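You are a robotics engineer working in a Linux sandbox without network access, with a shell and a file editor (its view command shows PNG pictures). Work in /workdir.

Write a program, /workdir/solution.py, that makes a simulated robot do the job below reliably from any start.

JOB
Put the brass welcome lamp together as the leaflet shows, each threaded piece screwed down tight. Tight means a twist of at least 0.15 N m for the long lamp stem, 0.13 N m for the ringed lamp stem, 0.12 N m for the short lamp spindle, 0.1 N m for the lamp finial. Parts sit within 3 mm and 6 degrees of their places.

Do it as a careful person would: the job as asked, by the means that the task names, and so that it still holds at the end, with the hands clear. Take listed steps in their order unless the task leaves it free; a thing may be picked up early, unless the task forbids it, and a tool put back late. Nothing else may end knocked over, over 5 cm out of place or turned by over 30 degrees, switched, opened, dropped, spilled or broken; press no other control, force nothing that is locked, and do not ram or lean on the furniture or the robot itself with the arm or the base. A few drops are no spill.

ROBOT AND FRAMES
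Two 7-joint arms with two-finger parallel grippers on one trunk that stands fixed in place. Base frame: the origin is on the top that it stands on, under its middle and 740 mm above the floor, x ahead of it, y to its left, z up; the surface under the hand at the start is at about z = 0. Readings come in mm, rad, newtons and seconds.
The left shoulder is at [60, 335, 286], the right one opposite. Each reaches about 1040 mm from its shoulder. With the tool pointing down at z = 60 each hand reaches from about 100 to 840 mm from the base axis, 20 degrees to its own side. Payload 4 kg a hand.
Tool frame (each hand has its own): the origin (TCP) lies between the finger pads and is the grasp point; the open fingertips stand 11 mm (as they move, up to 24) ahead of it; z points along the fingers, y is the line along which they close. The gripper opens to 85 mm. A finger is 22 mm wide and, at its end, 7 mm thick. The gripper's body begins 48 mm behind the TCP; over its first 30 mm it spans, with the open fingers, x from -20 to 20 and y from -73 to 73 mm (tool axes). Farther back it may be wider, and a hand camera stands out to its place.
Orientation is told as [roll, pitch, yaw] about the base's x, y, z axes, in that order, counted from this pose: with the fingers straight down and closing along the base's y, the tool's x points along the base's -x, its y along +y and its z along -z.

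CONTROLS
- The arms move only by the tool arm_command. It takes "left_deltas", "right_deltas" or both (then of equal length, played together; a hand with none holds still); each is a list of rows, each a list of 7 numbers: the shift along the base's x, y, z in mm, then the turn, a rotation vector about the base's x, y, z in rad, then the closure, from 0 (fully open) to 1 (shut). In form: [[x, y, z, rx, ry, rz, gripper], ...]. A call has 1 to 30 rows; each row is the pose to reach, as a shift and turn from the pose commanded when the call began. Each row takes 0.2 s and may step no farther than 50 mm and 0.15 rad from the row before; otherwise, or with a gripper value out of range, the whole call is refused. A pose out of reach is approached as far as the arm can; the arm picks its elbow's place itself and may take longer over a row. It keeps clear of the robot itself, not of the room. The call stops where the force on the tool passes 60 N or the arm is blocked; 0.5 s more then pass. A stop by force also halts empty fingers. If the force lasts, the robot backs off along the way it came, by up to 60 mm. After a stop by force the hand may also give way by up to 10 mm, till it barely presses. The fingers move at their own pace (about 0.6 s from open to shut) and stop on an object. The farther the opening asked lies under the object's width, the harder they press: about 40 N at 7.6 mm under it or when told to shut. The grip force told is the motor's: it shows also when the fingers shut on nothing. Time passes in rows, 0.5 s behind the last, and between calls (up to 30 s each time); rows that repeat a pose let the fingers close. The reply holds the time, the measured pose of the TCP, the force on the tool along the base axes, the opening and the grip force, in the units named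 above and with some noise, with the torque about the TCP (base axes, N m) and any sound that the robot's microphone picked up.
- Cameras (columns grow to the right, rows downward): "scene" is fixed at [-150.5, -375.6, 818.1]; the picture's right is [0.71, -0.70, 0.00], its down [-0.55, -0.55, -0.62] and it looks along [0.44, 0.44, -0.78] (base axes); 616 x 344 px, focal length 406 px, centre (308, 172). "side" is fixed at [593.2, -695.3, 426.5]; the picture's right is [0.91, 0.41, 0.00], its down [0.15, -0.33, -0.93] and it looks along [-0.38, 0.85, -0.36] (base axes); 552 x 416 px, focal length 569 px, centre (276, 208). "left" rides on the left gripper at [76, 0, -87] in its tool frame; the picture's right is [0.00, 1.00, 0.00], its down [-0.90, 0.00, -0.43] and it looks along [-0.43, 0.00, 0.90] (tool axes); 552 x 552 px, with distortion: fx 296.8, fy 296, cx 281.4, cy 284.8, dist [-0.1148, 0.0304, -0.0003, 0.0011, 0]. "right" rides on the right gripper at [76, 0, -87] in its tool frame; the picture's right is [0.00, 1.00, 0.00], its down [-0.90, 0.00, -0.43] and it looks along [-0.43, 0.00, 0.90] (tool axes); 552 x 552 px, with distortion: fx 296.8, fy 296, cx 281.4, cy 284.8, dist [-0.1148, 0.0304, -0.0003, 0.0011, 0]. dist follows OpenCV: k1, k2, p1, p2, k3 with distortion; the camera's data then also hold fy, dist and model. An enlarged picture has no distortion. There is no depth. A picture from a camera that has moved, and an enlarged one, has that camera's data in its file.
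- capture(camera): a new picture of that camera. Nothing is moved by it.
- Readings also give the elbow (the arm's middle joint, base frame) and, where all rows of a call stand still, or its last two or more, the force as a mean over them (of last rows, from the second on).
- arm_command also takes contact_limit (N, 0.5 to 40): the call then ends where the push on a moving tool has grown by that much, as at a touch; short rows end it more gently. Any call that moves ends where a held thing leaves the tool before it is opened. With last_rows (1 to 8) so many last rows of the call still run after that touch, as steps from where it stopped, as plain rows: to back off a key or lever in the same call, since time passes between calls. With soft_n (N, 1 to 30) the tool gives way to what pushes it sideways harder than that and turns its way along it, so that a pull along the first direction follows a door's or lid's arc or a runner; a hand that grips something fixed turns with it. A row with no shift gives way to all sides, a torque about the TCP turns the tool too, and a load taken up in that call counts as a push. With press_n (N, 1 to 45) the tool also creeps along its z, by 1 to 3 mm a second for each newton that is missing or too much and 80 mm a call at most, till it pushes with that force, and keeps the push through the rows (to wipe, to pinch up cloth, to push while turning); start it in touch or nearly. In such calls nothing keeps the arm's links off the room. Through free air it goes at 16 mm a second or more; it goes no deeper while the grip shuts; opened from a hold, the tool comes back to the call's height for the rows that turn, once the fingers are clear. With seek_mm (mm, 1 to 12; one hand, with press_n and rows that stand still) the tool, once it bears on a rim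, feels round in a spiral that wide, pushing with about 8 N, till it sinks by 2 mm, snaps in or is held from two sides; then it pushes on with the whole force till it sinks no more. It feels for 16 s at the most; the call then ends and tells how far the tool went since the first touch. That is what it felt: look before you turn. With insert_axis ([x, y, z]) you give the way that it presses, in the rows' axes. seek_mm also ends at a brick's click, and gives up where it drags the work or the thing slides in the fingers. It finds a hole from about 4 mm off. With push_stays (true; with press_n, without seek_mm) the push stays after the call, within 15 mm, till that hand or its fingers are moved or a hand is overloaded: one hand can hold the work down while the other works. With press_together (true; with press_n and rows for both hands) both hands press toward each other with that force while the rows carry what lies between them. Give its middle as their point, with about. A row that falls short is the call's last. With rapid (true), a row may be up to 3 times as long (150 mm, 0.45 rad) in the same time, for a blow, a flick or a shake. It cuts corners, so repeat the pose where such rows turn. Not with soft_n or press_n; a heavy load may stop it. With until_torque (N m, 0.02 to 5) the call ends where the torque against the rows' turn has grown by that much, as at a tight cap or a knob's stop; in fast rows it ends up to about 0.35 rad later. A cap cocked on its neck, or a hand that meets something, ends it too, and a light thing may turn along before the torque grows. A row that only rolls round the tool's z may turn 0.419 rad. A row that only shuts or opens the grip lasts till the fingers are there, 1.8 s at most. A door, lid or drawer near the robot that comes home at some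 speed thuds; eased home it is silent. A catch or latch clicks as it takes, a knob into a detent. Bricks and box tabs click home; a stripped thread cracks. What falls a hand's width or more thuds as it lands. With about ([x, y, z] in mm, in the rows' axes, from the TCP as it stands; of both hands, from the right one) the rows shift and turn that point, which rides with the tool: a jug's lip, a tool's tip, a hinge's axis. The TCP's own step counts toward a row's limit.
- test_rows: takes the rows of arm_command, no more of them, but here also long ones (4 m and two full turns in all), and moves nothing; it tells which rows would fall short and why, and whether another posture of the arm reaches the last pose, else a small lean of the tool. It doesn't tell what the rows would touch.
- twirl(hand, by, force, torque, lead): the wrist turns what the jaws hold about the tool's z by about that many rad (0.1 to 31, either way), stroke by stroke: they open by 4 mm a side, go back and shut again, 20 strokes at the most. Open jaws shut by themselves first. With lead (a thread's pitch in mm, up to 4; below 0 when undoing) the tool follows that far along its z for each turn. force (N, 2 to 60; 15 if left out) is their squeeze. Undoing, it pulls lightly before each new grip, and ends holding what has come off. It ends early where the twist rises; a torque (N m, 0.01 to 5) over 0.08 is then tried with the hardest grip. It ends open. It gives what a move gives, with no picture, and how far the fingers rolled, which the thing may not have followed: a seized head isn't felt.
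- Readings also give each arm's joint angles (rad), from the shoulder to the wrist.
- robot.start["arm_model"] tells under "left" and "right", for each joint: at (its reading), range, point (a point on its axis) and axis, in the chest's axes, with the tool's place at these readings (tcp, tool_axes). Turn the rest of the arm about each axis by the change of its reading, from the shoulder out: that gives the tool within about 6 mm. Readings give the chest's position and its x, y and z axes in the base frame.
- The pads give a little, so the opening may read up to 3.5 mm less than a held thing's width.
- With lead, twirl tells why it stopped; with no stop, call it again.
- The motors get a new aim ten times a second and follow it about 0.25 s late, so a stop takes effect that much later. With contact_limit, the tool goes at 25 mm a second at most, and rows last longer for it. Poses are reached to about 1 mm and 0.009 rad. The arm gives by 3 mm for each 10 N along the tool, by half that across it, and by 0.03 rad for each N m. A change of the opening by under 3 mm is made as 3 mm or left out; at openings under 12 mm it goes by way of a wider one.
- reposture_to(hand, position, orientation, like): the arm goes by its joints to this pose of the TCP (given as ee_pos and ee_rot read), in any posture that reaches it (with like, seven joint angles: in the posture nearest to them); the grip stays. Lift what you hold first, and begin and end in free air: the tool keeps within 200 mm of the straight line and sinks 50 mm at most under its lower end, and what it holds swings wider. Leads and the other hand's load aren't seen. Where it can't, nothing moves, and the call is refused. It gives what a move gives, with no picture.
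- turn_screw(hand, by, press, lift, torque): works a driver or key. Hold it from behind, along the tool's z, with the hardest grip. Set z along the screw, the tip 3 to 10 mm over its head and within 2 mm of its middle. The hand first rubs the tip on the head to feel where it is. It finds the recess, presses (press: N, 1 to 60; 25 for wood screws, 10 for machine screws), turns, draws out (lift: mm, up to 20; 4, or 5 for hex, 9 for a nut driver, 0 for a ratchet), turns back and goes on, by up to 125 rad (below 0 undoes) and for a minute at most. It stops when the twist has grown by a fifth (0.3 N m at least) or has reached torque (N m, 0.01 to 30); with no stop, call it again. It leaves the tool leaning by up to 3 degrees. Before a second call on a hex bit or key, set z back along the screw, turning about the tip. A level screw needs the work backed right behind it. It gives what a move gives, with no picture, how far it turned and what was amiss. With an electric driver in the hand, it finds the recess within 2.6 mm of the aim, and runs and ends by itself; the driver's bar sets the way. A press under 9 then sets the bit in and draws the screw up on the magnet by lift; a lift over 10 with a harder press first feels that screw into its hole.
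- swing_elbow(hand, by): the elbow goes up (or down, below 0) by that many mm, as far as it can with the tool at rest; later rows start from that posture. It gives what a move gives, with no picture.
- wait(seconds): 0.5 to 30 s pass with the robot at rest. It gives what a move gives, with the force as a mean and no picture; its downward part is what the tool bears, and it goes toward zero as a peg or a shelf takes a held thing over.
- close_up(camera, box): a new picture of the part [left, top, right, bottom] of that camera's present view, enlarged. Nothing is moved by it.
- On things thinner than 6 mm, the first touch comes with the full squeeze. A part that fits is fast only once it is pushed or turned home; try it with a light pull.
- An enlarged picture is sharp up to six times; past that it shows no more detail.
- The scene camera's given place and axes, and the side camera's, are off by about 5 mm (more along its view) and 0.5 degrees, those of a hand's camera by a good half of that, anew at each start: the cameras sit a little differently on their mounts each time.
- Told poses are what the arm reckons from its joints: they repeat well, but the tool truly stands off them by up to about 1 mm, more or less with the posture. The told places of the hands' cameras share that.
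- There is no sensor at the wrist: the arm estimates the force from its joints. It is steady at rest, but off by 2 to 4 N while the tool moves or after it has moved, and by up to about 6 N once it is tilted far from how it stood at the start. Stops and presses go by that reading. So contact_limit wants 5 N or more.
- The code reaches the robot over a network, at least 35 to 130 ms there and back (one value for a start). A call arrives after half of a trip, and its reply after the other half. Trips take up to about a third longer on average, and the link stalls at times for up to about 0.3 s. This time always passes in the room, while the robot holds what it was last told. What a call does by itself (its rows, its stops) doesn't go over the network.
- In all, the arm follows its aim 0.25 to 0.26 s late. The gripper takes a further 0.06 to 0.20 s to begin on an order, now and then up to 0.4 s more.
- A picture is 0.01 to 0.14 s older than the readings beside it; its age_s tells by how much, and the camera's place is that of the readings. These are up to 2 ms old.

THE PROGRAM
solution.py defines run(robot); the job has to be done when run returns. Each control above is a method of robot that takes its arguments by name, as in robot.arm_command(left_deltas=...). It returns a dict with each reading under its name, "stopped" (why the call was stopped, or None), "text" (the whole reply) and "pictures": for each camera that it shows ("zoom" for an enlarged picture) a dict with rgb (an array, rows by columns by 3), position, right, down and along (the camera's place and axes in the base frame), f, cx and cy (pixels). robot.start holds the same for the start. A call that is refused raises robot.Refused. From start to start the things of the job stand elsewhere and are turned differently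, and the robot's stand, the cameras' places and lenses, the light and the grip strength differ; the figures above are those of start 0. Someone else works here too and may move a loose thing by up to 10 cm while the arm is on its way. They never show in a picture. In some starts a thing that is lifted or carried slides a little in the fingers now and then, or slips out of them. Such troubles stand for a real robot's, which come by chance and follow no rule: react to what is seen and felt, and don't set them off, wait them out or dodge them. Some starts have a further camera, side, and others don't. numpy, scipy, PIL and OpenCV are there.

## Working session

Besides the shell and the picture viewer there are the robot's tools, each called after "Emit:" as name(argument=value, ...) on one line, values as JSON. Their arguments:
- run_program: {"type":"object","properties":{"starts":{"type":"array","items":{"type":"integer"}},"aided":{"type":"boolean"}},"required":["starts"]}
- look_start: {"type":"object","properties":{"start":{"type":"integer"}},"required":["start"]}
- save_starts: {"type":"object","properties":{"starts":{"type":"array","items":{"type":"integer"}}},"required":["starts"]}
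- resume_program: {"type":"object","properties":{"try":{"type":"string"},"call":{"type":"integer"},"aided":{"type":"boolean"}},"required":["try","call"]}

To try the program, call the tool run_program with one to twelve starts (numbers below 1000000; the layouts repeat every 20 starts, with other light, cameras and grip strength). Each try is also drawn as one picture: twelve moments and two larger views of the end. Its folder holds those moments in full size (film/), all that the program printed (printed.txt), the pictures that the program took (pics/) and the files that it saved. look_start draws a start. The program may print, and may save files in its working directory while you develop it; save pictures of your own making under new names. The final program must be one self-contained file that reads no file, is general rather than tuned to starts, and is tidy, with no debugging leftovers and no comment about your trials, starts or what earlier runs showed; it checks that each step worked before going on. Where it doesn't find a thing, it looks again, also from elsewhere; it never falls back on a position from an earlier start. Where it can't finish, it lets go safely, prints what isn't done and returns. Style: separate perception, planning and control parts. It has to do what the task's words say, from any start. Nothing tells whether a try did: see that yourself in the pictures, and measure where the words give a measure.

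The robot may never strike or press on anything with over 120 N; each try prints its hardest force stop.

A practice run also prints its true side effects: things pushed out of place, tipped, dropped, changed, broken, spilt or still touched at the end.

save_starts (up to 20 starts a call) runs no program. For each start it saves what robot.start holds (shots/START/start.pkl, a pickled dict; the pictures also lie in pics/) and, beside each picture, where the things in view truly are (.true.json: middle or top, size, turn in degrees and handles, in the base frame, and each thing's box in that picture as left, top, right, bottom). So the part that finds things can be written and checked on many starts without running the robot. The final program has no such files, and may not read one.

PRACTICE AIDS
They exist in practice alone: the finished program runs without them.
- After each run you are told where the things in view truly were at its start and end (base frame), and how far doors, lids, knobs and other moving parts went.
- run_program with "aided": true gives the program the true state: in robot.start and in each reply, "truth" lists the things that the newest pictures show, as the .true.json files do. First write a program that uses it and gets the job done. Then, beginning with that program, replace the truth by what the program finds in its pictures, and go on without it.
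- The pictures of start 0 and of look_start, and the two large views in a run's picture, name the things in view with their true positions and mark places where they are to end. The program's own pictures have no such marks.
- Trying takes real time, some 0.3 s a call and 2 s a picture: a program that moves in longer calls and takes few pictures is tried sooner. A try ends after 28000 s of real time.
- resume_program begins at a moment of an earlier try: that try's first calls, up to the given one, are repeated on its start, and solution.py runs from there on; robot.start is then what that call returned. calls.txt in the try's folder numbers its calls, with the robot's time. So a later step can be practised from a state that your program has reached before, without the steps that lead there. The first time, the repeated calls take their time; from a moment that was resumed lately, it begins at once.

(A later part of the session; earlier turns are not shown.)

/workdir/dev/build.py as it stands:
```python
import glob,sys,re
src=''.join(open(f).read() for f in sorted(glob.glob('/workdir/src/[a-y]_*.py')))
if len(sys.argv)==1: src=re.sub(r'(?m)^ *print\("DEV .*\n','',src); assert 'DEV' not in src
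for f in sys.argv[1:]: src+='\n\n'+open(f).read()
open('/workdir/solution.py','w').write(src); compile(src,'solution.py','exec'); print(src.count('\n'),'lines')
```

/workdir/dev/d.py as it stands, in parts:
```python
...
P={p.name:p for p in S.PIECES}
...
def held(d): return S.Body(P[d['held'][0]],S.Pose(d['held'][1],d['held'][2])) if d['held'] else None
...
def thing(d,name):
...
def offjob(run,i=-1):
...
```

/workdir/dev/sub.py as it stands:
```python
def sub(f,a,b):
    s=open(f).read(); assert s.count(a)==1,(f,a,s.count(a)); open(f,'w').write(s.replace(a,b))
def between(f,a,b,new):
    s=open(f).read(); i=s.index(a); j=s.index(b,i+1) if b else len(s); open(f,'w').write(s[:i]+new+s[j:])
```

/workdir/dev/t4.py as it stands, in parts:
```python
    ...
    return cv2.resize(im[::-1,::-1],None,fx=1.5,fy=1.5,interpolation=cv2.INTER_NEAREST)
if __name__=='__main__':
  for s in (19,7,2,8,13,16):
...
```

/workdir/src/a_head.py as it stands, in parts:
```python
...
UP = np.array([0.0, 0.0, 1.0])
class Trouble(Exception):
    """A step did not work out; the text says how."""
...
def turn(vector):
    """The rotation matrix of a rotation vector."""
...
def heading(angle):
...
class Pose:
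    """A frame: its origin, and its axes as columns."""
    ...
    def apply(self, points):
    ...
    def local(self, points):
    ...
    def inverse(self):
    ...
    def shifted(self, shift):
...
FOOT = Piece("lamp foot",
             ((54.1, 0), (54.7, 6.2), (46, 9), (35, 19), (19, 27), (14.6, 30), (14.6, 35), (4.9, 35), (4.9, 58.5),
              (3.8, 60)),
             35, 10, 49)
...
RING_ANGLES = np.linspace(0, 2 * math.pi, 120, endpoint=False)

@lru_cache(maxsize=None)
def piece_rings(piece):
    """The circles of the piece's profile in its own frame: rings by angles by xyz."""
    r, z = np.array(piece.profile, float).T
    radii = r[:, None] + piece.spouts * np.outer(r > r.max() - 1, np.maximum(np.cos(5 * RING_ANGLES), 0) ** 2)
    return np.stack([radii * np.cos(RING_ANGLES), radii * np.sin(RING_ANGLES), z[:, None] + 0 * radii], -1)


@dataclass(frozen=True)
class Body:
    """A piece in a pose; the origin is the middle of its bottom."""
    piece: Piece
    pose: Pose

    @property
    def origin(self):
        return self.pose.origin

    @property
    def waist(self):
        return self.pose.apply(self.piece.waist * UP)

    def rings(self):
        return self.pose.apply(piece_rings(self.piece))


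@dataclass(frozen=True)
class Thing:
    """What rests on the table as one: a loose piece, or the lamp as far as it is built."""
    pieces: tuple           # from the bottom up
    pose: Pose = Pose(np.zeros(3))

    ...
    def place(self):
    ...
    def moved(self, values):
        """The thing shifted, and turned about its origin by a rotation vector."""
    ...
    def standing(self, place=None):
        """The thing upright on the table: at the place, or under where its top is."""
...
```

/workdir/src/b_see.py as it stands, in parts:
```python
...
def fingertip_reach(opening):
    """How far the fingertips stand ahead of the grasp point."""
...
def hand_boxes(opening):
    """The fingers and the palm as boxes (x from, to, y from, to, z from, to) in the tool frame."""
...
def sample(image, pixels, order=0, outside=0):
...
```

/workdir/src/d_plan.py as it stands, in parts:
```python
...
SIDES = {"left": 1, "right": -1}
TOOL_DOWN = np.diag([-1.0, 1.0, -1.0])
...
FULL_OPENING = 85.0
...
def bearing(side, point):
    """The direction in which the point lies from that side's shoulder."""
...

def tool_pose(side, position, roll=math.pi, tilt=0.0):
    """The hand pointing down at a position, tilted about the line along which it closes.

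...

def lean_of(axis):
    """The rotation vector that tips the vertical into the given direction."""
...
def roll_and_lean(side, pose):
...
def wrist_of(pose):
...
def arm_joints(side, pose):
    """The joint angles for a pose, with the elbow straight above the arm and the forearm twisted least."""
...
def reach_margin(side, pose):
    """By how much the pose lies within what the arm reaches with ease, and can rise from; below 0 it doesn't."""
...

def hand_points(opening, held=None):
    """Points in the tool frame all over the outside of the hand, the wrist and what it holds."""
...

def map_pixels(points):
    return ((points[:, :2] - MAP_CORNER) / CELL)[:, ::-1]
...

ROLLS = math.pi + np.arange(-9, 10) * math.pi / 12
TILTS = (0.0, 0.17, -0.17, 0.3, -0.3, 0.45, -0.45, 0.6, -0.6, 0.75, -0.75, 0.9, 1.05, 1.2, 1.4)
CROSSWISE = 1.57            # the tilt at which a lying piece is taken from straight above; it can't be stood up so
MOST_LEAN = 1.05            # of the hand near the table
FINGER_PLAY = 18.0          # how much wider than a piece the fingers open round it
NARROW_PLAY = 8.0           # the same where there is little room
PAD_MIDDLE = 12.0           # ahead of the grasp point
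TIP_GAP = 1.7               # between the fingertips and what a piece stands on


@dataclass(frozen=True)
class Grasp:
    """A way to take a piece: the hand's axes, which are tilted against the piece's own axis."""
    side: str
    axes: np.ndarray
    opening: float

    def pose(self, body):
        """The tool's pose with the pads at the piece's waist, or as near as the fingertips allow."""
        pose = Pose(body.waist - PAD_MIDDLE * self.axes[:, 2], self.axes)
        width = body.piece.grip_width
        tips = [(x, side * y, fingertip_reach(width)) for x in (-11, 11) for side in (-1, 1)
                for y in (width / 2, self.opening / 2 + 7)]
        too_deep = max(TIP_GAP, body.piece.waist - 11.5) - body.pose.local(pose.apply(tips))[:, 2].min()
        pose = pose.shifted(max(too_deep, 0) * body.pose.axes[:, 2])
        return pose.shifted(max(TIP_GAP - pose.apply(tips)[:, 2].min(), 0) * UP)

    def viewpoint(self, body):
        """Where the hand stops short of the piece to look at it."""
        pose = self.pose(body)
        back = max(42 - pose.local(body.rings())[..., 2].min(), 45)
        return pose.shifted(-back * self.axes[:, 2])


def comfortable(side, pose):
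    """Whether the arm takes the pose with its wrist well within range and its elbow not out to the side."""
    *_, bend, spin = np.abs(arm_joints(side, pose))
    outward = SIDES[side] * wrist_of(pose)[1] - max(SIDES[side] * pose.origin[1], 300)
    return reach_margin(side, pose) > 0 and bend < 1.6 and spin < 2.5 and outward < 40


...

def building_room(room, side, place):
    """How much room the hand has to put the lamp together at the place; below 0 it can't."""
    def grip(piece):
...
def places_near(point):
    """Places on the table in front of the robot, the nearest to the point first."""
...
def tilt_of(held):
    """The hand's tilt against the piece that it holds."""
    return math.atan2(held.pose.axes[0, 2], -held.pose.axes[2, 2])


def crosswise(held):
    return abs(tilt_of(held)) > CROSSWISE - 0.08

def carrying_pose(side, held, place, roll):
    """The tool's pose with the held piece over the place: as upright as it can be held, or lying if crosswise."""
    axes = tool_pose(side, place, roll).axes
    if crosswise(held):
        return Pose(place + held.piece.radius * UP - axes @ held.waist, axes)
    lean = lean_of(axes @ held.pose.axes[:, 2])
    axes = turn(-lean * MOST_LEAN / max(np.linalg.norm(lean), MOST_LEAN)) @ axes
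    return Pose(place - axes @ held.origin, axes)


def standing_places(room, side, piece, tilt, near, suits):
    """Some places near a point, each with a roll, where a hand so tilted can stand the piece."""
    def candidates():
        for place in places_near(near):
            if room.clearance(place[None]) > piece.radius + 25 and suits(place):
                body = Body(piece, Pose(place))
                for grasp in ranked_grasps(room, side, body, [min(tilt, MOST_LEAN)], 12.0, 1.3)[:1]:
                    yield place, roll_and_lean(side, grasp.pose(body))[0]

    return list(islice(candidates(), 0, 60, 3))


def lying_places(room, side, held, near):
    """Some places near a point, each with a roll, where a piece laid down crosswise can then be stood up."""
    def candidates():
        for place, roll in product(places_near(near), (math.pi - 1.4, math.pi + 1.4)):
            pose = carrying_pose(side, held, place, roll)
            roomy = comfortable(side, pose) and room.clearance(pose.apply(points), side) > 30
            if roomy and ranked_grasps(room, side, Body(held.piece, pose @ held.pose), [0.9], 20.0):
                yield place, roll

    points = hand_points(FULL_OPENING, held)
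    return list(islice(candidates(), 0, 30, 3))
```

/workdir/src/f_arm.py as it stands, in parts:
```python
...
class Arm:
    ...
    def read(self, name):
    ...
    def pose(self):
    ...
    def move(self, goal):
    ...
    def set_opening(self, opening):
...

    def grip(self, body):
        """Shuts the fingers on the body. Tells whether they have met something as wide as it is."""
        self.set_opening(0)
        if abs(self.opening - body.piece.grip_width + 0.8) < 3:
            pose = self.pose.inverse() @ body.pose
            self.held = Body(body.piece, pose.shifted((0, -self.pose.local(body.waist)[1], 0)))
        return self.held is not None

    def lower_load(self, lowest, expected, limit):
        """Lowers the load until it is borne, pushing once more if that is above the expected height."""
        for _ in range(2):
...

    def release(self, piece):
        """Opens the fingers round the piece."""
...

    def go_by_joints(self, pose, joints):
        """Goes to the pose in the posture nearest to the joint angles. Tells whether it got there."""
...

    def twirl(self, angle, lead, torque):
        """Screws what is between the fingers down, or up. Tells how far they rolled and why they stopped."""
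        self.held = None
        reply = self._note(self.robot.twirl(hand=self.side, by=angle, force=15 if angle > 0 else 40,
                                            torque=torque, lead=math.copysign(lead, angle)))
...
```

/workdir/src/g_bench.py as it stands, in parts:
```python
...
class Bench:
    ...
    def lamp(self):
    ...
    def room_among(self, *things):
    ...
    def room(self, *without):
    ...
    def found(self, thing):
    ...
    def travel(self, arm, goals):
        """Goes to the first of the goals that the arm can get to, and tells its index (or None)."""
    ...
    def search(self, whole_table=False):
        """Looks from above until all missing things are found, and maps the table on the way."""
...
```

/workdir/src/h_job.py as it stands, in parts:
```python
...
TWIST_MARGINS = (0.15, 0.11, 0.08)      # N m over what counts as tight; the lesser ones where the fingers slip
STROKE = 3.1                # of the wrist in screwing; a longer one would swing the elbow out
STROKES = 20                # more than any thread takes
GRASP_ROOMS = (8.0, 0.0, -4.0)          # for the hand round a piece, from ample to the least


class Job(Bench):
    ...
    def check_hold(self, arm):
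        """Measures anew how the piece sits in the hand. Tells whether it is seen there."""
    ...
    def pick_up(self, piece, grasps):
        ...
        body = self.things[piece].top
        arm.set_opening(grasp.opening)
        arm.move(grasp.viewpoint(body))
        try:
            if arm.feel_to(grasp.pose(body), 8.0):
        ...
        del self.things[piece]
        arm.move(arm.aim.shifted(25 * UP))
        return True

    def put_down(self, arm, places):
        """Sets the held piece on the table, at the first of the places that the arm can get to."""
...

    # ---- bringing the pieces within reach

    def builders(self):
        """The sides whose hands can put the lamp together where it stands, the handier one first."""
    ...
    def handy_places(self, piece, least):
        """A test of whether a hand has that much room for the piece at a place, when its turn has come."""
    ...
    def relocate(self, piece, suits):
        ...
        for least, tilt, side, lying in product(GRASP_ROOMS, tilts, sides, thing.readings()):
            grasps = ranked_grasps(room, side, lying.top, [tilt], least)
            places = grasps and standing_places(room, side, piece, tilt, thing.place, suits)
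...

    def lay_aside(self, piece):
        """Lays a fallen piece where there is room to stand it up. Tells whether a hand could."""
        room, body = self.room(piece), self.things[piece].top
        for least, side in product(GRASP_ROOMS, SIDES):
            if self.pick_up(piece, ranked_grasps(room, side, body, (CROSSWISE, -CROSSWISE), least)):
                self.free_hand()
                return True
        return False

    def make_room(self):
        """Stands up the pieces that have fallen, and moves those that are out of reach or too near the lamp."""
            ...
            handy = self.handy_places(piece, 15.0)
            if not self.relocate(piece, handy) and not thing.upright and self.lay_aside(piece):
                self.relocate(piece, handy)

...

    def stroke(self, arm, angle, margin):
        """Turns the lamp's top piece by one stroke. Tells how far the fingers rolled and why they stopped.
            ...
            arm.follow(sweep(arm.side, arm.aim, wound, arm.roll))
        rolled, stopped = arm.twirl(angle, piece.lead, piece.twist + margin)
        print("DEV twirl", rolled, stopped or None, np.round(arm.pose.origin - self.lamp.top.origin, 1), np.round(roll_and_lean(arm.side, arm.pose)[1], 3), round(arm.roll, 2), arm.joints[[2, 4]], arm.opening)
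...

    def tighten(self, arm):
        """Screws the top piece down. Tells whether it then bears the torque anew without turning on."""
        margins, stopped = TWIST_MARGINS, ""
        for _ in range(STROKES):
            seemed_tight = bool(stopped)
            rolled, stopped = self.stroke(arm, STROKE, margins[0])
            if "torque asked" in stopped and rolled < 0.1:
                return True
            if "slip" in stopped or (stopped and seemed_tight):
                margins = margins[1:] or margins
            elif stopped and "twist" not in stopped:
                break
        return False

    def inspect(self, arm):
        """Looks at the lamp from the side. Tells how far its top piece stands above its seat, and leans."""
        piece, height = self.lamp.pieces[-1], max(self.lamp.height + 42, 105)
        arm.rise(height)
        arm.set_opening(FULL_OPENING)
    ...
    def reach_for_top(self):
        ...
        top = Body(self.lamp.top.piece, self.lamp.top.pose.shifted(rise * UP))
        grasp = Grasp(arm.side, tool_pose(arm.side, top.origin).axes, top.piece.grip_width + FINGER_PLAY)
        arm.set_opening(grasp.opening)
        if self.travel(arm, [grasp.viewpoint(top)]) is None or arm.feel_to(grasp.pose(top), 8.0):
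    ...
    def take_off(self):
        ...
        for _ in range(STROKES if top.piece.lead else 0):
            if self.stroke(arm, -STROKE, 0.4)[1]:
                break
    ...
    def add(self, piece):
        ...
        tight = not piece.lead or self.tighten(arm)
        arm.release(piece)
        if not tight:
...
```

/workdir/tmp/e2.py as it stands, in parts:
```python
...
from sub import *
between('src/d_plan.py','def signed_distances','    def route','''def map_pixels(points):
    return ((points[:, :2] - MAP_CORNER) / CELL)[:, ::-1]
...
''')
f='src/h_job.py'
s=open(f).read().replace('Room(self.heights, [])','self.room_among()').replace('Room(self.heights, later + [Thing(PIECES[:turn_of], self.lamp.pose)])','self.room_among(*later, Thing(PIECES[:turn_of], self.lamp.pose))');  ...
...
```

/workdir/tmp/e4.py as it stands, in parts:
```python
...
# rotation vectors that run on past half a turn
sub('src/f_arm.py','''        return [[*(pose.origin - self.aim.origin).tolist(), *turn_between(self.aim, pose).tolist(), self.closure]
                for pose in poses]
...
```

Emit:
resume_program(try="025_start63", call=322)

```text
start 63: the program ran to its end; ended at 932 s after 24 calls; force stops 0; side effects: none; picture: runs/026_start63/film.png
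truly, at the start (base frame, mm): lamp foot middle [269.0, -48.0, 30.0], turned 47.0 degrees; lamp drip dish middle [159.0, 153.0, 8.0], turned 134.0 degrees; wide lamp collar middle [400.0, -85.0, 6.0], turned -32.0 degrees; lamp oil bowl middle [399.0, -361.0, 12.0], turned 101.0 degrees; small lamp collar middle [457.0, 107.0, 6.0], turned -59.0 degrees; long lamp stem middle [438.0, -210.0, 40.0], turned -23.0 degrees; ringed lamp stem middle [410.0, 25.0, 40.0], turned 117.0 degrees; short lamp spindle middle [496.0, -1.0, 25.0], turned 83.0 degrees; lamp finial middle [472.0, -70.0, 24.0], turned -93.0 degrees; lamp leaflet middle [654.0, -92.0, 133.0], turned -91.0 degrees
truly, at the end (base frame, mm): lamp foot middle [269.0, -48.0, 30.0], turned 43.0 degrees; lamp drip dish middle [269.0, -48.0, 43.0], turned 106.0 degrees; wide lamp collar middle [270.0, -48.0, 116.0], turned -10.0 degrees; lamp oil bowl middle [271.0, -44.0, 181.0], turned 151.0 degrees; small lamp collar middle [457.0, 107.0, 6.0], turned -59.0 degrees; long lamp stem middle [269.0, -48.0, 91.0], turned -9.0 degrees; ringed lamp stem middle [269.0, -48.0, 162.0], turned 103.0 degrees; short lamp spindle middle [269.0, -48.0, 217.0], turned -35.0 degrees; lamp finial middle [472.0, -70.0, 24.0], turned -93.0 degrees; lamp leaflet middle [654.0, -92.0, 133.0], turned -91.0 degrees
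tact_force: [0.4, -0.2, 0.9]
right_ft_torque: [-0.04, -0.17, 0.15]
right_grip_width: 36.4
right_grasp_force: 0.0
right_joint angles: [0.466, 0.255, -0.569, 1.918, 0.161, 1.016, 0.632]
right_elbow: [155.0, -290.0, 693
15 0.27 0.297 the twist at the wrist rose to the torque asked for 789.1 [268.8, -47.8, 218.8] [0.0, -0.002, -1.761]
15 0.27 0.297 the twist at the wrist rose to the torque asked for 802.8 [268.9, -47.7, 218.7] [0.0, -0.002, -1.771]
25 0.27 0.297 the twist at the wrist rose to the torque asked for 816.9 [268.9, -47.5, 218.7] [0.0, -0.002, -1.794]
25 0.27 0.035 the twist at the wrist rose to the torque asked for 830.9 [268.9, -47.6, 218.5] [-0.002, -0.003, -1.794]
40 0.27 0.017 the twist at the wrist rose to the torque asked for 843.7 [269.0, -47.5, 218.3] [0.0, -0.003, -1.805]
40 0.27 0.017 the twist at the wrist rose to the torque asked for 856.4 [269.0, -47.4, 218.1] [-0.002, -0.003, -1.822]
60 0.27 0.035 the twist at the wrist rose to the torque asked for 869.7 [269.0, -47.3, 217.9] [-0.002, -0.003, -1.833]
15 0.2 0.017 the twist at the wrist rose to the torque asked for 881.5 [269.0, -46.9, 217.4] [-0.002, -0.004, -1.826]
10 0.2 0.017 the twist at the wrist rose to the torque asked for 893.0 [269.0, -46.7, 217.2] [0.0, -0.003, -1.831]
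30 0.2 0.017 the twist at the wrist rose to the torque asked for 905.3 [269.1, -46.6, 217.0] [0.0, -0.004, -1.838]
40 0.35 0.017 the twist at the wrist rose to the torque asked for 918.1 [268.9, -47.4, 216.8] [-0.002, -0.004, -1.882]
40 0.27 0.017 the twist at the wrist rose to the torque asked for 930.8 [269.1, -47.0, 216.7] [-0.002, -0.002, -1.887]
clock: 930.8
left_ee_pos: [289.8, 364.9, 400.3]
left_ee_rot: [0.0, -0.002, -2.992]
left_contact_force: [0.1, -0.6, -1.4]
left_mean force: [0.12, -0.65, -1.36]
left_ft_torque: [0.05, -0.11, 0.03]
left_grip_width: 85.1
left_grasp_force: 0.0
left_joint angles: [-0.127, -0.194, 0.021, 1.73, 0.003, 1.607, 0.0]
left_elbow: [-20.9, 324.9, 699.1]
right_ee_pos: [269.1, -47.0, 216.7]
right_ee_rot: [-0.002, -0.002, -1.887]
right_contact_force: [-1.3, -1.7, 0.4]
right_mean force: [-1.33, -1.76, 0.48]
right_ft_torque: [0.27, -0.49, 0.02]
right_grip_width: 35.3
right_grasp_force: 0.0
right_joint angles: [0.543, 0.248, -0.473, 1.92, 0.133, 1.005, 0.182]
right_elbow: [149.0, -283.0, 694.1]
chest position: [-0.2, 0.0, 285.9]
chest axes: [[1.0, 0.0, 0.0], [0.0, 1.0, 0.0], [0.0, 0.0, 1.0]]
fingers rolled: 0.017
strokes: 2
stopped: the twist at the wrist rose to the torque asked for
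```

```bash
cd /workdir && python3 - <<'E'
import sys; sys.path.insert(0,'dev')
from sub import sub,between
h='src/h_job.py'
sub('src/f_arm.py','''    def twirl(self, angle, lead, torque):''','''    def twirl(self, angle, lead, torque, squeeze):''')
sub('src/f_arm.py','''force=15 if angle > 0 else 40,''','''force=squeeze,''')
sub(h,'''    def stroke(self, arm, angle, margin):''','''    def stroke(self, arm, angle, margin, squeeze):''')
sub(h,'''arm.twirl(angle, piece.lead, piece.twist + margin)''','''arm.twirl(angle, piece.lead, piece.twist + margin, squeeze)''')
sub(h,'''self.stroke(arm, -STROKE, 0.4)[1]''','''self.stroke(arm, -STROKE, 0.4, FIRM_SQUEEZE)[1]''')
between(h,'    def tighten(self, arm):','    def inspect(self, arm):','''    def tighten(self, arm):
        """Screws the top piece down. Tells whether it then bears the torque anew without turning on.

        A light squeeze spares the thread while the piece runs; a firm one keeps the pads from creeping on it.
        """
        margins, stops = TWIST_MARGINS, 0
        for _ in range(STROKES):
            rolled, stopped = self.stroke(arm, STROKE, margins[0], FIRM_SQUEEZE if stops else LIGHT_SQUEEZE)
            stops = stops + 1 if stopped else 0
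            if "torque asked" in stopped and (rolled < 0.1 or stops > 3):
                return True
            if "slip" in stopped:
                margins = margins[1:] or margins
            elif stopped and "twist" not in stopped:
                break
        return False

''')
sub(h,'''STROKES = 20                # more than any thread takes
''','''STROKES = 20                # more than any thread takes
LIGHT_SQUEEZE, FIRM_SQUEEZE = 15.0, 40.0
''')
E
cat dev/load.py; cat > dev/mc.py <<'E'
import sys; sys.path.insert(0,'dev')
from d import *
import glob,math,multiprocessing as mp,os
runs=[r.split('/')[1] for r in sorted(glob.glob('runs/022_*')+glob.glob('runs/025_start67'))]
def case(seed):
    rng=np.random.default_rng(seed); run=runs[seed%len(runs)]
    j,D=offjob(run)
    k=int(rng.choice(KS)); piece=S.PIECES[k]
    d=next(d for d in D['views'] if d['things'] and d['things'].get('lamp foot',(0,))[0]==k and not d['missing'])
    j.things={P[n]:thing(d,n) for n in d['things']}; j.missing=set(); j.things.pop(piece,None)
    for _ in range(200):
        a=rng.uniform(0,6.283); r=rng.uniform(*RR); b=rng.uniform(0,6.283)
        ax=S.turn(math.pi/2*S.heading(b)) if piece.lead else np.eye(3)
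        t=S.Thing((piece,),S.Pose(-(S.piece_rings(piece)@ax[2]).min()*S.UP,ax))
        mid=t.pose.apply(piece.height/2*S.UP); t=t.moved([*(j.lamp.place+r*S.heading(a)-mid)[:2],0,0,0,0])
        pts=t.top.rings().reshape(-1,3)
        if all(np.linalg.norm(pts[:,:2]-o.place[:2],axis=1).min()>o.pieces[0].radius and S.gap(mid+t.place-t.place,o.place)>0 for o in j.things.values()) and j.room_among().clearance(pts*[1,1,0])>-4: break
    j.things[piece]=t
    log=[]
    def pick_up(p,grasps):
        if not grasps: return False
        g=grasps[0]; body=j.things[p].top; pose=g.pose(body); j.active=j.arms[g.side]
        j.active.held=S.Body(p,pose.inverse()@body.pose); j.active.load=body; del j.things[p]; log.append(f'{p.name[:5]}{S.tilt_of(j.active.held):.1f}'); return True
    def put_down(arm,places):
        if not places: raise S.Trouble('nowhere')
        pl,roll=places[0]; pose=S.carrying_pose(arm.side,arm.held,pl,roll); th=S.Thing((arm.held.piece,),pose@arm.held.pose)
        j.found(th if S.crosswise(arm.held) else th.standing(th.place)); arm.held=None
    j.pick_up,j.put_down,j.search=pick_up,put_down,lambda:None
    t0=time.time()
    try:
        for _ in range(2):
            j.make_room(); th=j.things[piece]
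            ok=th.upright and any(S.ranked_grasps(j.room(piece),s,th.top) for s in j.builders())
            if ok: break
    except S.Trouble as e: ok=False; log.append(str(e))
    out=float(t.pose.axes[:,2]@S.heading(a))
    return seed,run,k,round(r),round(out,2),bool(ok),log,round(time.time()-t0,1),np.round(t.top.waist[:2]).tolist()
KS=[int(x) for x in sys.argv[2].split(',')] if len(sys.argv)>2 else [2,4,6,8]; RR=(65,150)
if __name__=='__main__':
    os.environ['OMP_NUM_THREADS']='1'; cv2.setNumThreads(1)
    with mp.Pool(os.cpu_count()) as p: res=p.map(case,range(int(sys.argv[1])),1)
    pickle.dump(res,open('tmp/mc.pkl','wb'))
    for k in KS:
        rr=[r for r in res if r[2]==k]; print(S.PIECES[k].name,sum(r[5] for r in rr),'/',len(rr),'max t',max(r[7] for r in rr),'aside',sum(len(r[6])>1 for r in rr),'fails',sorted((r[3],r[4],r[0]) for r in rr if not r[5])[-14:])
E
nproc; python3 dev/build.py dev/hooks.py; time python3 dev/mc.py 160
```

```text
import glob,types,sys
def load():
    src=''.join(open(f).read() for f in sorted(glob.glob('/workdir/src/[a-y]_*.py')))
    open('/workdir/tmp/_joined.py','w').write(src)
    m=types.ModuleType('S'); sys.modules['S']=m
    exec(compile(src,'/workdir/tmp/_joined.py','exec'),m.__dict__); return m
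2
1892 lines
Still running in the background as job /tmp/bash_jobs.1000/c1696b24924c (pid 7919).
```

```bash
cd /workdir && tail -n 8 /tmp/bash_jobs.1000/c1696b24924c/stdout /tmp/bash_jobs.1000/c1696b24924c/stderr | cut -c1-420; python3 -c "
import pickle,numpy as np
r=pickle.load(open('tmp/mc.pkl','rb'))
for lo in range(60,150,15):
    q=[x for x in r if lo<=x[3]<lo+15]; print(lo,sum(x[5] for x in q),len(q))
print(np.percentile([x[7] for x in r],[50,90,100]))"
```

```text
==> /tmp/bash_jobs.1000/c1696b24924c/stdout <==
    m=types.ModuleType('S'); sys.modules['S']=m
    exec(compile(src,'/workdir/tmp/_joined.py','exec'),m.__dict__); return m
2
1892 lines
long lamp stem 30 / 35 max t 18.5 aside 1 fails [(74, -0.37, 112), (75, 0.06, 27), (76, 0.17, 23), (102, -0.38, 114), (143, 0.59, 81)]
ringed lamp stem 23 / 36 max t 19.1 aside 2 fails [(71, 0.23, 126), (73, -0.1, 105), (77, -0.01, 1), (77, 0.02, 139), (77, 0.25, 113), (82, -0.08, 63), (84, 0.14, 149), (84, 0.2, 95), (85, 0.38, 56), (96, 0.19, 6), (114, 0.59, 24), (119, 0.25, 92), (132, 0.99, 101)]
short lamp spindle 27 / 47 max t 23.9 aside 4 fails [(83, 0.41, 104), (83, 0.74, 25), (84, 0.71, 82), (84, 0.86, 43), (88, -0.28, 46), (90, -0.95, 127), (91, 0.1, 76), (91, 0.88, 130), (96, 0.39, 133), (102, -0.42, 128), (104, 0.04, 85), (109, -0.47, 78), (121, -0.19, 75), (146, 0.02, 153)]
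lamp finial 31 / 42 max t 24.3 aside 8 fails [(71, -0.42, 66), (71, 0.14, 26), (73, 0.29, 22), (73, 0.42, 156), (75, -0.32, 59), (75, 0.38, 20), (84, 0.32, 80), (84, 0.77, 55), (85, 0.63, 72), (90, 0.33, 100), (101, -0.25, 146)]

==> /tmp/bash_jobs.1000/c1696b24924c/stderr <==

real	13m24.270s
user	25m58.032s
sys	0m8.623s
60 0 8
75 8 32
90 24 34
105 27 30
120 33 35
135 19 21
[ 9.7 18.4 24.3]
```

```bash
cd /workdir && python3 - <<'E'
import sys; sys.path.insert(0,'dev')
from sub import sub,between
a,d,f,h='src/a_head.py','src/d_plan.py','src/f_arm.py','src/h_job.py'
sub(a,'''    def rings(self):
        return self.pose.apply(piece_rings(self.piece))
''','''    def rings(self):
        return self.pose.apply(piece_rings(self.piece))

    def span(self, closing):
        """The middle and the width of what fingers bear on that close along a direction: its waist, or its ends."""
        if abs(closing @ self.pose.axes[:, 2]) > 0.7:
            return self.pose.apply(self.piece.height / 2 * UP), self.piece.height
        return self.waist, self.piece.grip_width
''')
between(d,'def tool_pose(side','def lean_of','''def tool_pose(side, position, roll=math.pi):
    """The hand pointing down at a position.

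    Roll counts from the arm's direction: at pi the camera faces away from the shoulder and the
    wrist is in the middle of its range.
    """
    return Pose(np.array(position, float), turn((bearing(side, position) + roll) * UP) @ TOOL_DOWN)


''')
between(d,'ROLLS = math.pi','def building_room','''ROLLS = math.pi + np.arange(-9, 10) * math.pi / 12
MOST_LEAN = 1.05            # of the hand near the table
FINGER_PLAY = 18.0          # how much wider than a piece the fingers open round it
NARROW_PLAY = 8.0           # the same where there is little room
PAD_MIDDLE = 12.0           # ahead of the grasp point
TIP_GAP = 1.7               # between the fingertips and what a piece stands on

# The hand's attitude to a piece is a rotation vector in the tool frame, 0 where it comes along the
# piece's axis. With these tilts about the line along which it closes, it can stand the piece up.
TILTS = (0.0, 0.17, -0.17, 0.3, -0.3, 0.45, -0.45, 0.6, -0.6, 0.75, -0.75, 0.9, 1.05, 1.2, 1.4)
# In these it can only move a lying piece: across the waist, and from end to end.
LAYING_ATTITUDES = ([(0, sign * tilt, 0) for sign in (1, -1) for tilt in (1.0, 1.3, 1.57, 1.85, 2.1, 2.35)],
                    [(sign * math.pi / 2, 0, 0) for sign in (1, -1)])


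@dataclass(frozen=True)
class Grasp:
    """A way to take a piece: the hand's axes, and how much wider than the piece the fingers open."""
    side: str
    axes: np.ndarray
    play: float

    def opening(self, body):
        return min(body.span(self.axes[:, 1])[1] + self.play, FULL_OPENING)

    def pose(self, body):
        """The tool's pose with the pads at the middle of what they bear on, or as near as the fingertips allow."""
        middle, width = body.span(self.axes[:, 1])
        pose = Pose(middle - PAD_MIDDLE * self.axes[:, 2], self.axes)
        tips = [(x, side * y, fingertip_reach(width)) for x in (-11, 11) for side in (-1, 1)
                for y in (width / 2, self.opening(body) / 2 + 7)]
        if width == body.piece.grip_width:
            too_deep = max(TIP_GAP, body.piece.waist - 11.5) - body.pose.local(pose.apply(tips))[:, 2].min()
            pose = pose.shifted(max(too_deep, 0) * body.pose.axes[:, 2])
        return pose.shifted(max(TIP_GAP - pose.apply(tips)[:, 2].min(), 0) * UP)

    def viewpoint(self, body):
        """Where the hand stops short of the piece to look at it."""
        pose = self.pose(body)
        back = max(42 - pose.local(body.rings())[..., 2].min(), 45)
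        return pose.shifted(-back * self.axes[:, 2])

    def on_pads(self, body):
        middle, width = body.span(self.axes[:, 1])
        across, _, ahead = self.pose(body).local(middle)
        return abs(across) < 8.5 and ahead < fingertip_reach(width) - 2.5


def comfortable(side, pose):
    """Whether the arm takes the pose with its wrist well within range and its elbow not out to the side."""
    *_, bend, spin = np.abs(arm_joints(side, pose))
    outward = SIDES[side] * wrist_of(pose)[1] - max(SIDES[side] * pose.origin[1], 300)
    return reach_margin(side, pose) > 0 and bend < 1.6 and spin < 2.5 and outward < 40


def ranked_grasps(room, side, body, attitudes=((0, 0, 0),), least=4.0, most_strain=3.3):
    """The grasps in reach that leave the hand that much room, the most comfortable first.

    The map errs on the safe side, so a hand that feels its way may do with a little less than none.
    """
    tipped = lean_of(body.pose.axes[:, 2])
    level_roll = math.atan2(-tipped[0], tipped[1]) - bearing(side, body.waist)
    ranked = []
    for attitude, roll in product(attitudes, level_roll + RING_ANGLES[::5]):
        axes = turn(tipped) @ tool_pose(side, body.waist, roll).axes @ turn(attitude)
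        grasp = Grasp(side, axes, FINGER_PLAY if least >= 0 else NARROW_PLAY)
        if axes[2, 2] > -math.cos(MOST_LEAN + 0.01) or not grasp.on_pads(body):
            continue
        pose, viewpoint, points = grasp.pose(body), grasp.viewpoint(body), hand_points(grasp.opening(body))
        off_table = pose.apply(points[points[:, 2] < -40])[:, 2].min() > 8
        strain = np.abs(arm_joints(side, pose)[4::2]).sum()
        if off_table and strain < most_strain and comfortable(side, pose) and comfortable(side, viewpoint):
            clearance, on_the_way = (room.clearance(each.apply(points), side) for each in (pose, viewpoint))
            if clearance >= least and on_the_way >= max(least, 0):
                awkwardness = 4 * strain + 30 * pose.lean ** 2 + 40 * abs(axes[2, 1])
                ranked.append((min(clearance, on_the_way, 22) - awkwardness, grasp))
    return [grasp for _, grasp in sorted(ranked, key=lambda entry: -entry[0])]


''')
between(d,'def hand_points(opening','def map_pixels','''@lru_cache(maxsize=64)
def bare_hand_points(opening):
    camera_parts = ((66, 97, -14, 14, -118, -80), (35, 78, -45, 45, -165, -138), (-55, -25, -18, 18, -120, -82))
    points = [(x, y, z) for x0, x1, y0, y1, z0, z1 in hand_boxes(opening) + camera_parts
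              for x in np.linspace(x0, x1, 3) for y in np.linspace(y0, y1, int((y1 - y0) / 15) + 2) for z in (z0, z1)]
    points += [radius * heading(angle) + z * UP for angle in RING_ANGLES[::8]
               for radius, z in ((38, -78), (38, -145), (37, -200), (55, -250), (55, -310))]
    return np.array(points, float)


def hand_points(opening, held=None):
    """Points in the tool frame all over the outside of the hand, the wrist and what it holds."""
    return np.vstack([bare_hand_points(opening)] + (list(held.rings()[:, ::6]) if held else []))


''')
between(d,'def crosswise(held)',None,'''def carrying_pose(side, held, place, roll):
    """The tool's pose with the held piece over the place, as upright as it can be held."""
    axes = tool_pose(side, place, roll).axes
    lean = lean_of(axes @ held.pose.axes[:, 2])
    axes = turn(-lean * MOST_LEAN / max(np.linalg.norm(lean), MOST_LEAN)) @ axes
    return Pose(place - axes @ held.origin, axes)


def laying_pose(side, held, place, roll):
    """The tool's pose with the held piece lying over the place."""
    axes = tool_pose(side, place, roll).axes
    lean = lean_of(axes @ held.pose.axes[:, 2])
    axes = turn(lean * (math.pi / 2 / np.linalg.norm(lean) - 1)) @ axes
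    return Pose(place + held.piece.radius * UP - axes @ held.waist, axes)


def standing_places(room, side, piece, tilt, near, suits):
    """Some places near a point, each with a roll, where a hand so tilted can stand the piece."""
    def candidates():
        for place in places_near(near):
            if room.clearance(place[None]) > piece.radius + 25 and suits(place):
                body = Body(piece, Pose(place))
                for grasp in ranked_grasps(room, side, body, [(0, min(tilt, MOST_LEAN), 0)], 12.0, 1.3)[:1]:
                    yield place, roll_and_lean(side, grasp.pose(body))[0]

    return list(islice(candidates(), 0, 60, 3))


def lying_places(room, side, held, near):
    """Some places near a point, each with a roll, where the held piece can be laid down and then stood up."""
    def candidates():
        for place, roll in product(places_near(near), ROLLS[::3]):
            pose = laying_pose(side, held, place, roll)
            roomy = room.clearance(pose.apply(points), side) > 30 and comfortable(side, pose)
            if roomy and ranked_grasps(room, side, Body(held.piece, pose @ held.pose), [(0, 0.9, 0)], 20.0):
                yield place, roll

    points = hand_points(FULL_OPENING, held)
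    return list(islice(candidates(), 0, 30, 3))
''')
sub(d,'''    """The hand's tilt against the piece that it holds."""
    return math.atan2(held.pose.axes[0, 2], -held.pose.axes[2, 2])
''','''    """The angle between the hand and the piece that it holds, signed as in TILTS."""
    return math.copysign(math.acos(np.clip(-held.pose.axes[2, 2], -1, 1)), held.pose.axes[0, 2])
''')
between(f,'    def grip(self, body):','    def lower_load','''    def grip(self, body):
        """Shuts the fingers on the body. Tells whether they have met something as wide as it is."""
        self.set_opening(0)
        middle, width = body.span(self.pose.axes[:, 1])
        if abs(self.opening - width + 0.8) < 3:
            pose = self.pose.inverse() @ body.pose
            self.held = Body(body.piece, pose.shifted((0, -self.pose.local(middle)[1], 0)))
        return self.held is not None

''')
between(f,'    def release(self, piece):','    def go_by_joints','''    def release(self):
        """Opens the fingers from what is between them."""
        self.held = None
        self.set_opening(self.opening + FINGER_PLAY)

    def let_go(self):
        """Releases the load and draws the hand back from it."""
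        back = 42 - self.held.rings()[..., 2].min()
        self.release()
        self.move(self.aim.shifted(-back * self.aim.axes[:, 2]))

''')
s=open(h).read()
s=s.replace('arm.set_opening(grasp.opening)\n        arm.move','arm.set_opening(grasp.opening(body))\n        arm.move').replace('arm.set_opening(grasp.opening)\n            arm.move','arm.set_opening(grasp.opening(body))\n            arm.move')
open(h,'w').write(s)
sub(h,'''.axes, top.piece.grip_width + FINGER_PLAY)
        arm.set_opening(grasp.opening)''','''.axes, FINGER_PLAY)
        arm.set_opening(grasp.opening(top))''')
sub(h,'arm.release(piece)','arm.release()')
sub(h,'''        arm.move(arm.aim.shifted(25 * UP))
        return True''','''        arm.move(arm.aim.shifted(15 * (UP - grasp.axes[:, 2])))
        return True''')
between(h,'    def put_down(self','    # ---- bringing','''    def put_down(self, arm, places, pose_over=carrying_pose):
        """Sets the held piece on the table, at the first of the places that the arm can get to."""
        piece = arm.held.piece
        index = self.travel(arm, (pose_over(arm.side, arm.held, place + 50 * UP, roll) for place, roll in places))
        if index is None:
            raise Trouble(f"there is nowhere to put the {piece.name}")
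        place, roll = places[index]
        if self.check_hold(arm):
            arm.move(pose_over(arm.side, arm.held, place + 15 * UP, roll))
        arm.lower_load(-15.0, piece.radius + 2, 8.0)
        thing = Thing((piece,), arm.load.pose)
        self.found(thing.standing(thing.place) if thing.pose.lean < 1.0 else thing)
        arm.let_go()

    def free_hand(self):
        """Leaves the working hand open and empty."""
        arm = self.active
        if arm and arm.held:
            self.search()
            room, piece, near, tilt = self.room(), arm.held.piece, arm.load.origin, tilt_of(arm.held)
            if min(TILTS) - 0.05 < tilt < max(TILTS) + 0.05:
                self.put_down(arm, [place for suits in (self.handy_places(piece, 15.0), lambda _: True)
                                    for place in standing_places(room, arm.side, piece, tilt, near, suits)])
            else:
                self.put_down(arm, lying_places(room, arm.side, arm.held, near), laying_pose)
        elif arm and arm.closure:
            arm.release()

''')
sub(h,'lying.top, [tilt], least)','lying.top, [(0, tilt, 0)], least)')
between(h,'        for least, side in product(GRASP_ROOMS, SIDES):','                self.free_hand()\n                return True','''        for least, attitudes, side in product(GRASP_ROOMS, LAYING_ATTITUDES, SIDES):
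            if self.pick_up(piece, ranked_grasps(room, side, body, attitudes, least)):
''')
sub('dev/mc.py','''    def put_down(arm,places):''','''    def put_down(arm,places,over=S.carrying_pose):''')
sub('dev/mc.py','pose=S.carrying_pose(arm.side','pose=over(arm.side')
sub('dev/mc.py','th if S.crosswise(arm.held) else','th if th.pose.lean>1 else')
sub('dev/mc.py',"log.append(f'{p.name[:5]}{S.tilt_of(j.active.held):.1f}')","log.append(f'{p.name[:5]}{S.tilt_of(j.active.held):.1f}'+'L'*int(abs(j.active.held.pose.axes[1,2])>.7))")
sub('dev/mc.py',"range(int(sys.argv[1]))","eval(sys.argv[1])")
E
cp tmp/mc.pkl tmp/mc0.pkl; python3 dev/build.py dev/hooks.py; export OMP_NUM_THREADS=1 OPENBLAS_NUM_THREADS=1; time python3 dev/mc.py "[r[0] for r in pickle.load(open('tmp/mc0.pkl','rb')) if not r[5]]"
```

```text
1912 lines
long lamp stem 1 / 5 max t 12.5 aside 1 fails [(74, -0.37, 112), (75, 0.06, 27), (76, 0.17, 23), (102, -0.38, 114)]
ringed lamp stem 3 / 13 max t 12.8 aside 3 fails [(71, 0.23, 126), (73, -0.1, 105), (77, -0.01, 1), (77, 0.02, 139), (77, 0.25, 113), (82, -0.08, 63), (84, 0.14, 149), (84, 0.2, 95), (85, 0.38, 56), (119, 0.25, 92)]
short lamp spindle 11 / 20 max t 28.2 aside 11 fails [(73, -0.5, 16), (75, 0.46, 106), (78, 0.54, 64), (81, 0.99, 12), (83, 0.74, 25), (84, 0.71, 82), (84, 0.86, 43), (91, 0.88, 130), (146, 0.02, 153)]
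lamp finial 6 / 11 max t 16.5 aside 6 fails [(71, -0.42, 66), (71, 0.14, 26), (73, 0.42, 156), (75, 0.38, 20), (84, 0.77, 55)]
real	2m49.792s
user	5m31.342s
sys	0m3.406s
```

```bash
cd /workdir && python3 - <<'E'
import sys; sys.path.insert(0,'dev')
from sub import sub,between
sub('src/h_job.py','''        arm.lower_load(-15.0, piece.radius + 2, 8.0)
''','''        resting = (pose_over(arm.side, arm.held, place, roll) @ arm.held.pose).origin[2]
        arm.lower_load(resting - 15, resting + 2, 8.0)
''')
sub('dev/mc.py','''    j.things[piece]=t
''','''    j.things[piece]=t
    if os.environ.get('WHY'): return j,piece,t
''')
E
cat > tmp/why.py <<'E'
import os; os.environ['WHY']='1'
import sys; sys.argv=['x','1']; sys.path.insert(0,'dev')
from mc import *
import collections
from itertools import product
for seed in (112,27,114,1,63,56,92,16,64,25,43,130,153,55):
    j,piece,t=case(seed); body=t.top; room=j.room(piece); rel=body.waist-j.lamp.place
    out=[]
    for ai,att in enumerate(([(0,x,0) for x in S.TILTS]+S.LAYING_ATTITUDES[0],S.LAYING_ATTITUDES[1])):
        best=[-99,-99]; why=collections.Counter()
        for side in S.SIDES:
            tipped=S.lean_of(body.pose.axes[:,2]); lr=math.atan2(-tipped[0],tipped[1])-S.bearing(side,body.waist)
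            for a,roll in product(att,lr+S.RING_ANGLES[::5]):
                axes=S.turn(tipped)@S.tool_pose(side,body.waist,roll).axes@S.turn(a); g=S.Grasp(side,axes,8.)
                if axes[2,2]>-math.cos(1.06): continue
                if not g.on_pads(body): why['pads']+=1; continue
                pose,vp,pts=g.pose(body),g.viewpoint(body),S.hand_points(g.opening(body))
                c=min(room.clearance(pose.apply(pts),side),room.clearance(vp.apply(pts),side)-4); best[0]=max(best[0],c)
                if pose.apply(pts[pts[:,2]<-40])[:,2].min()<8: why['table']+=c>=-4; continue
                if np.abs(S.arm_joints(side,pose)[4::2]).sum()>3.3: why['strain']+=c>=-4; continue
                if not(S.comfortable(side,pose) and S.comfortable(side,vp)): why['comf']+=c>=-4; continue
                best[1]=max(best[1],c)
        out.append(f"{np.round(best)} {dict((k,int(v)) for k,v in why.items() if v)}")
    near=min((round(S.gap(o.place,body.waist)),o.pieces[0].name) for o in j.things.values() if o is not t and o is not j.lamp) if len(j.things)>2 else ''
    print(seed,piece.name[:6],'lamp',np.round(j.lamp.place[:2]),'rel',np.round(rel[:2]),'ax',np.round(body.pose.axes[:2,2],1),near,*out)
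E
python3 tmp/why.py
```

```text
112 long l lamp [215. -81.] rel [ -2. -79.] ax [0.9 0.5] (71, 'wide lamp collar') [-10. -12.] {'pads': 108} [-99 -99] {'pads': 36}
27 long l lamp [116. 106.] rel [-38.  65.] ax [0.9 0.4] (175, 'short lamp spindle') [-15. -15.] {'pads': 108} [-99 -99] {'pads': 36}
114 long l lamp [363. 303.] rel [73. 76.] ax [-1.   0.3] (105, 'short lamp spindle') [ 15. -12.] {'pads': 108, 'comf': 11} [-99 -99] {'pads': 36}
1 ringed lamp [116. 106.] rel [ 77. -12.] ax [-0.3 -0.9] (70, 'lamp finial') [ -6. -10.] {'pads': 144} [-99 -99] {'pads': 36}
63 ringed lamp [436. 298.] rel [ 82. -16.] ax [-0.  1.] (236, 'small lamp collar') [ -6. -15.] {'pads': 144} [-99 -99] {'pads': 36}
56 ringed lamp [295. -69.] rel [-74. -33.] ax [-0.6  0.8] (158, 'lamp oil bowl') [-2. -7.] {'pads': 144, 'table': 2} [-99 -99] {'pads': 36}
92 ringed lamp [116. 106.] rel [116.  14.] ax [ 0.3 -1. ] (28, 'lamp finial') [-6. -9.] {'pads': 144} [-99 -99] {'pads': 36}
16 short  lamp [259. 182.] rel [-74.  25.] ax [0.8 0.6] (212, 'small lamp collar') [-11. -11.] {'pads': 188} [-16. -31.] {}
64 short  lamp [ 334. -144.] rel [-57. -46.] ax [ 0.2 -1. ] (226, 'small lamp collar') [-12. -28.] {'pads': 188} [-6. -6.] {}
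25 short  lamp [ 334. -144.] rel [76. -6.] ax [0.7 0.7] (162, 'small lamp collar') [-15. -15.] {'pads': 188} [-12. -12.] {}
43 short  lamp [295. -69.] rel [-62. -44.] ax [-1. -0.] (170, 'lamp finial') [-4. -6.] {'pads': 188, 'table': 3} [-12. -24.] {}
130 short  lamp [203. 141.] rel [75. 35.] ax [0.6 0.8] (128, 'small lamp collar') [-9. -9.] {'pads': 188} [-29. -29.] {}
153 short  lamp [362. 303.] rel [-114.   91.] ax [0.7 0.8] (345, 'lamp finial') [ 40. -13.] {'pads': 188, 'table': 2, 'comf': 20, 'strain': 2} [ 60. -42.] {'strain': 3, 'comf': 4}
55 lamp f lamp [260. 183.] rel [ 49. -60.] ax [ 1.  -0.1]  [-4. -7.] {'pads': 196, 'table': 6} [-9. -9.] {}
```

```bash
cd /workdir && python3 - <<'E'
import sys; sys.path.insert(0,'dev')
from sub import sub,between
a,d,f,h='src/a_head.py','src/d_plan.py','src/f_arm.py','src/h_job.py'
sub(d,'''        pose = Pose(middle - PAD_MIDDLE * self.axes[:, 2], self.axes)
''','''        pose = Pose(middle - min(PAD_MIDDLE, fingertip_reach(width) - 8) * self.axes[:, 2], self.axes)
''')
sub(d,'''def building_room(room''','''@lru_cache(maxsize=None)
def section_distances(pieces):
    """For each height and radius, the distance from the pieces as they sit on one another."""
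    solid = np.zeros((400, 200), np.uint8)
    for body in Thing(pieces).bodies:
        profile = body.rings()[:, 0, ::2]
        cv2.fillPoly(solid, [np.round([(0, profile[0, 1]), *profile, (0, profile[-1, 1])]).astype(np.int32)], 1)
    return cv2.distanceTransform(1 - solid, cv2.DIST_L2, 5)


def lamp_leeway(lamp, grasp, body):
    """How far hand and piece stay from the lamp on the way out from under it: back to the viewpoint, then up."""
    def least(points):
        x, y, z = np.moveaxis(points - lamp.place, -1, 0)
        return sample(section_distances(lamp.pieces), np.stack([np.hypot(x, y), z], -1), outside=100).min()

    pose = grasp.pose(body)
    back = grasp.viewpoint(body).origin - pose.origin
    shifts = np.vstack([np.linspace(0 * back, back, 15), back + np.outer(np.arange(0, TALLEST, 6), UP)])[:, None]
    hand, load = pose.apply(hand_points(grasp.opening(body))), body.rings()[:, ::10].reshape(-1, 3)
    return least(hand + shifts) if least(load + shifts[3:]) > 0 else 0.0


def rescuing_grasps(room, lamp, side, body, least):
    """The grasps in any attitude by which a fallen piece can be drawn out; the room is that without the lamp."""
    grasps = ranked_grasps(room, side, body, ANY_ATTITUDE, least)
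    leeways = [min(lamp_leeway(lamp, grasp, body), 10) for grasp in grasps]
    return [grasp for leeway, grasp in sorted(zip(leeways, grasps), key=lambda entry: -entry[0]) if leeway >= 3]


def building_room(room''')
between(d,'# In these it can only move','\n\n\n@dataclass(frozen=True)\nclass Grasp','''# A lying piece can also be taken across its waist from any side, or from end to end, to be laid elsewhere.
ANY_ATTITUDE = ([(0, tilt, 0) for tilt in np.arange(-9, 10) * math.pi / 12]
                + [(sign * math.pi / 2, 0, 0) for sign in (1, -1)])''')
between(h,'    def lay_aside(self','    def make_room','''    def rescue(self, piece):
        """Draws a fallen piece out to where there is room to stand it up. Tells whether a hand could."""
        room, body = self.room(piece, FOOT), self.things[piece].top
        for least, side in product(GRASP_ROOMS[1:], SIDES):
            if self.pick_up(piece, rescuing_grasps(room, self.lamp, side, body, least)):
                self.free_hand()
                return True
        return False

''')
sub(h,'''            if not self.relocate(piece, handy) and not thing.upright and self.lay_aside(piece):
                self.relocate(piece, handy)''','''            if not self.relocate(piece, handy) and self.rescue(piece) and not self.things[piece].upright:
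                self.relocate(piece, handy)''')
sub(h,'''        arm.move(arm.aim.shifted(15 * (UP - grasp.axes[:, 2])))
''','''        arm.move(grasp.viewpoint(body))
''')
sub(d,'FINGER_PLAY if least >= 0 else NARROW_PLAY','FINGER_PLAY if least > 0 else NARROW_PLAY')
E
export OMP_NUM_THREADS=1 OPENBLAS_NUM_THREADS=1; time python3 dev/mc.py "[r[0] for r in pickle.load(open('tmp/mc0.pkl','rb')) if not r[5]]"
```

```text
long lamp stem 5 / 5 max t 18.2 aside 5 fails []
ringed lamp stem 11 / 13 max t 21.0 aside 11 fails [(71, 0.23, 126), (82, -0.08, 63)]
short lamp spindle 13 / 20 max t 28.7 aside 12 fails [(73, -0.5, 16), (78, 0.54, 64), (81, 0.99, 12), (83, 0.74, 25), (84, 0.71, 82), (91, 0.88, 130), (146, 0.02, 153)]
lamp finial 7 / 11 max t 20.5 aside 6 fails [(71, -0.42, 66), (71, 0.14, 26), (73, 0.42, 156), (75, 0.38, 20)]
real	4m36.806s
user	8m59.282s
sys	0m1.603s
```

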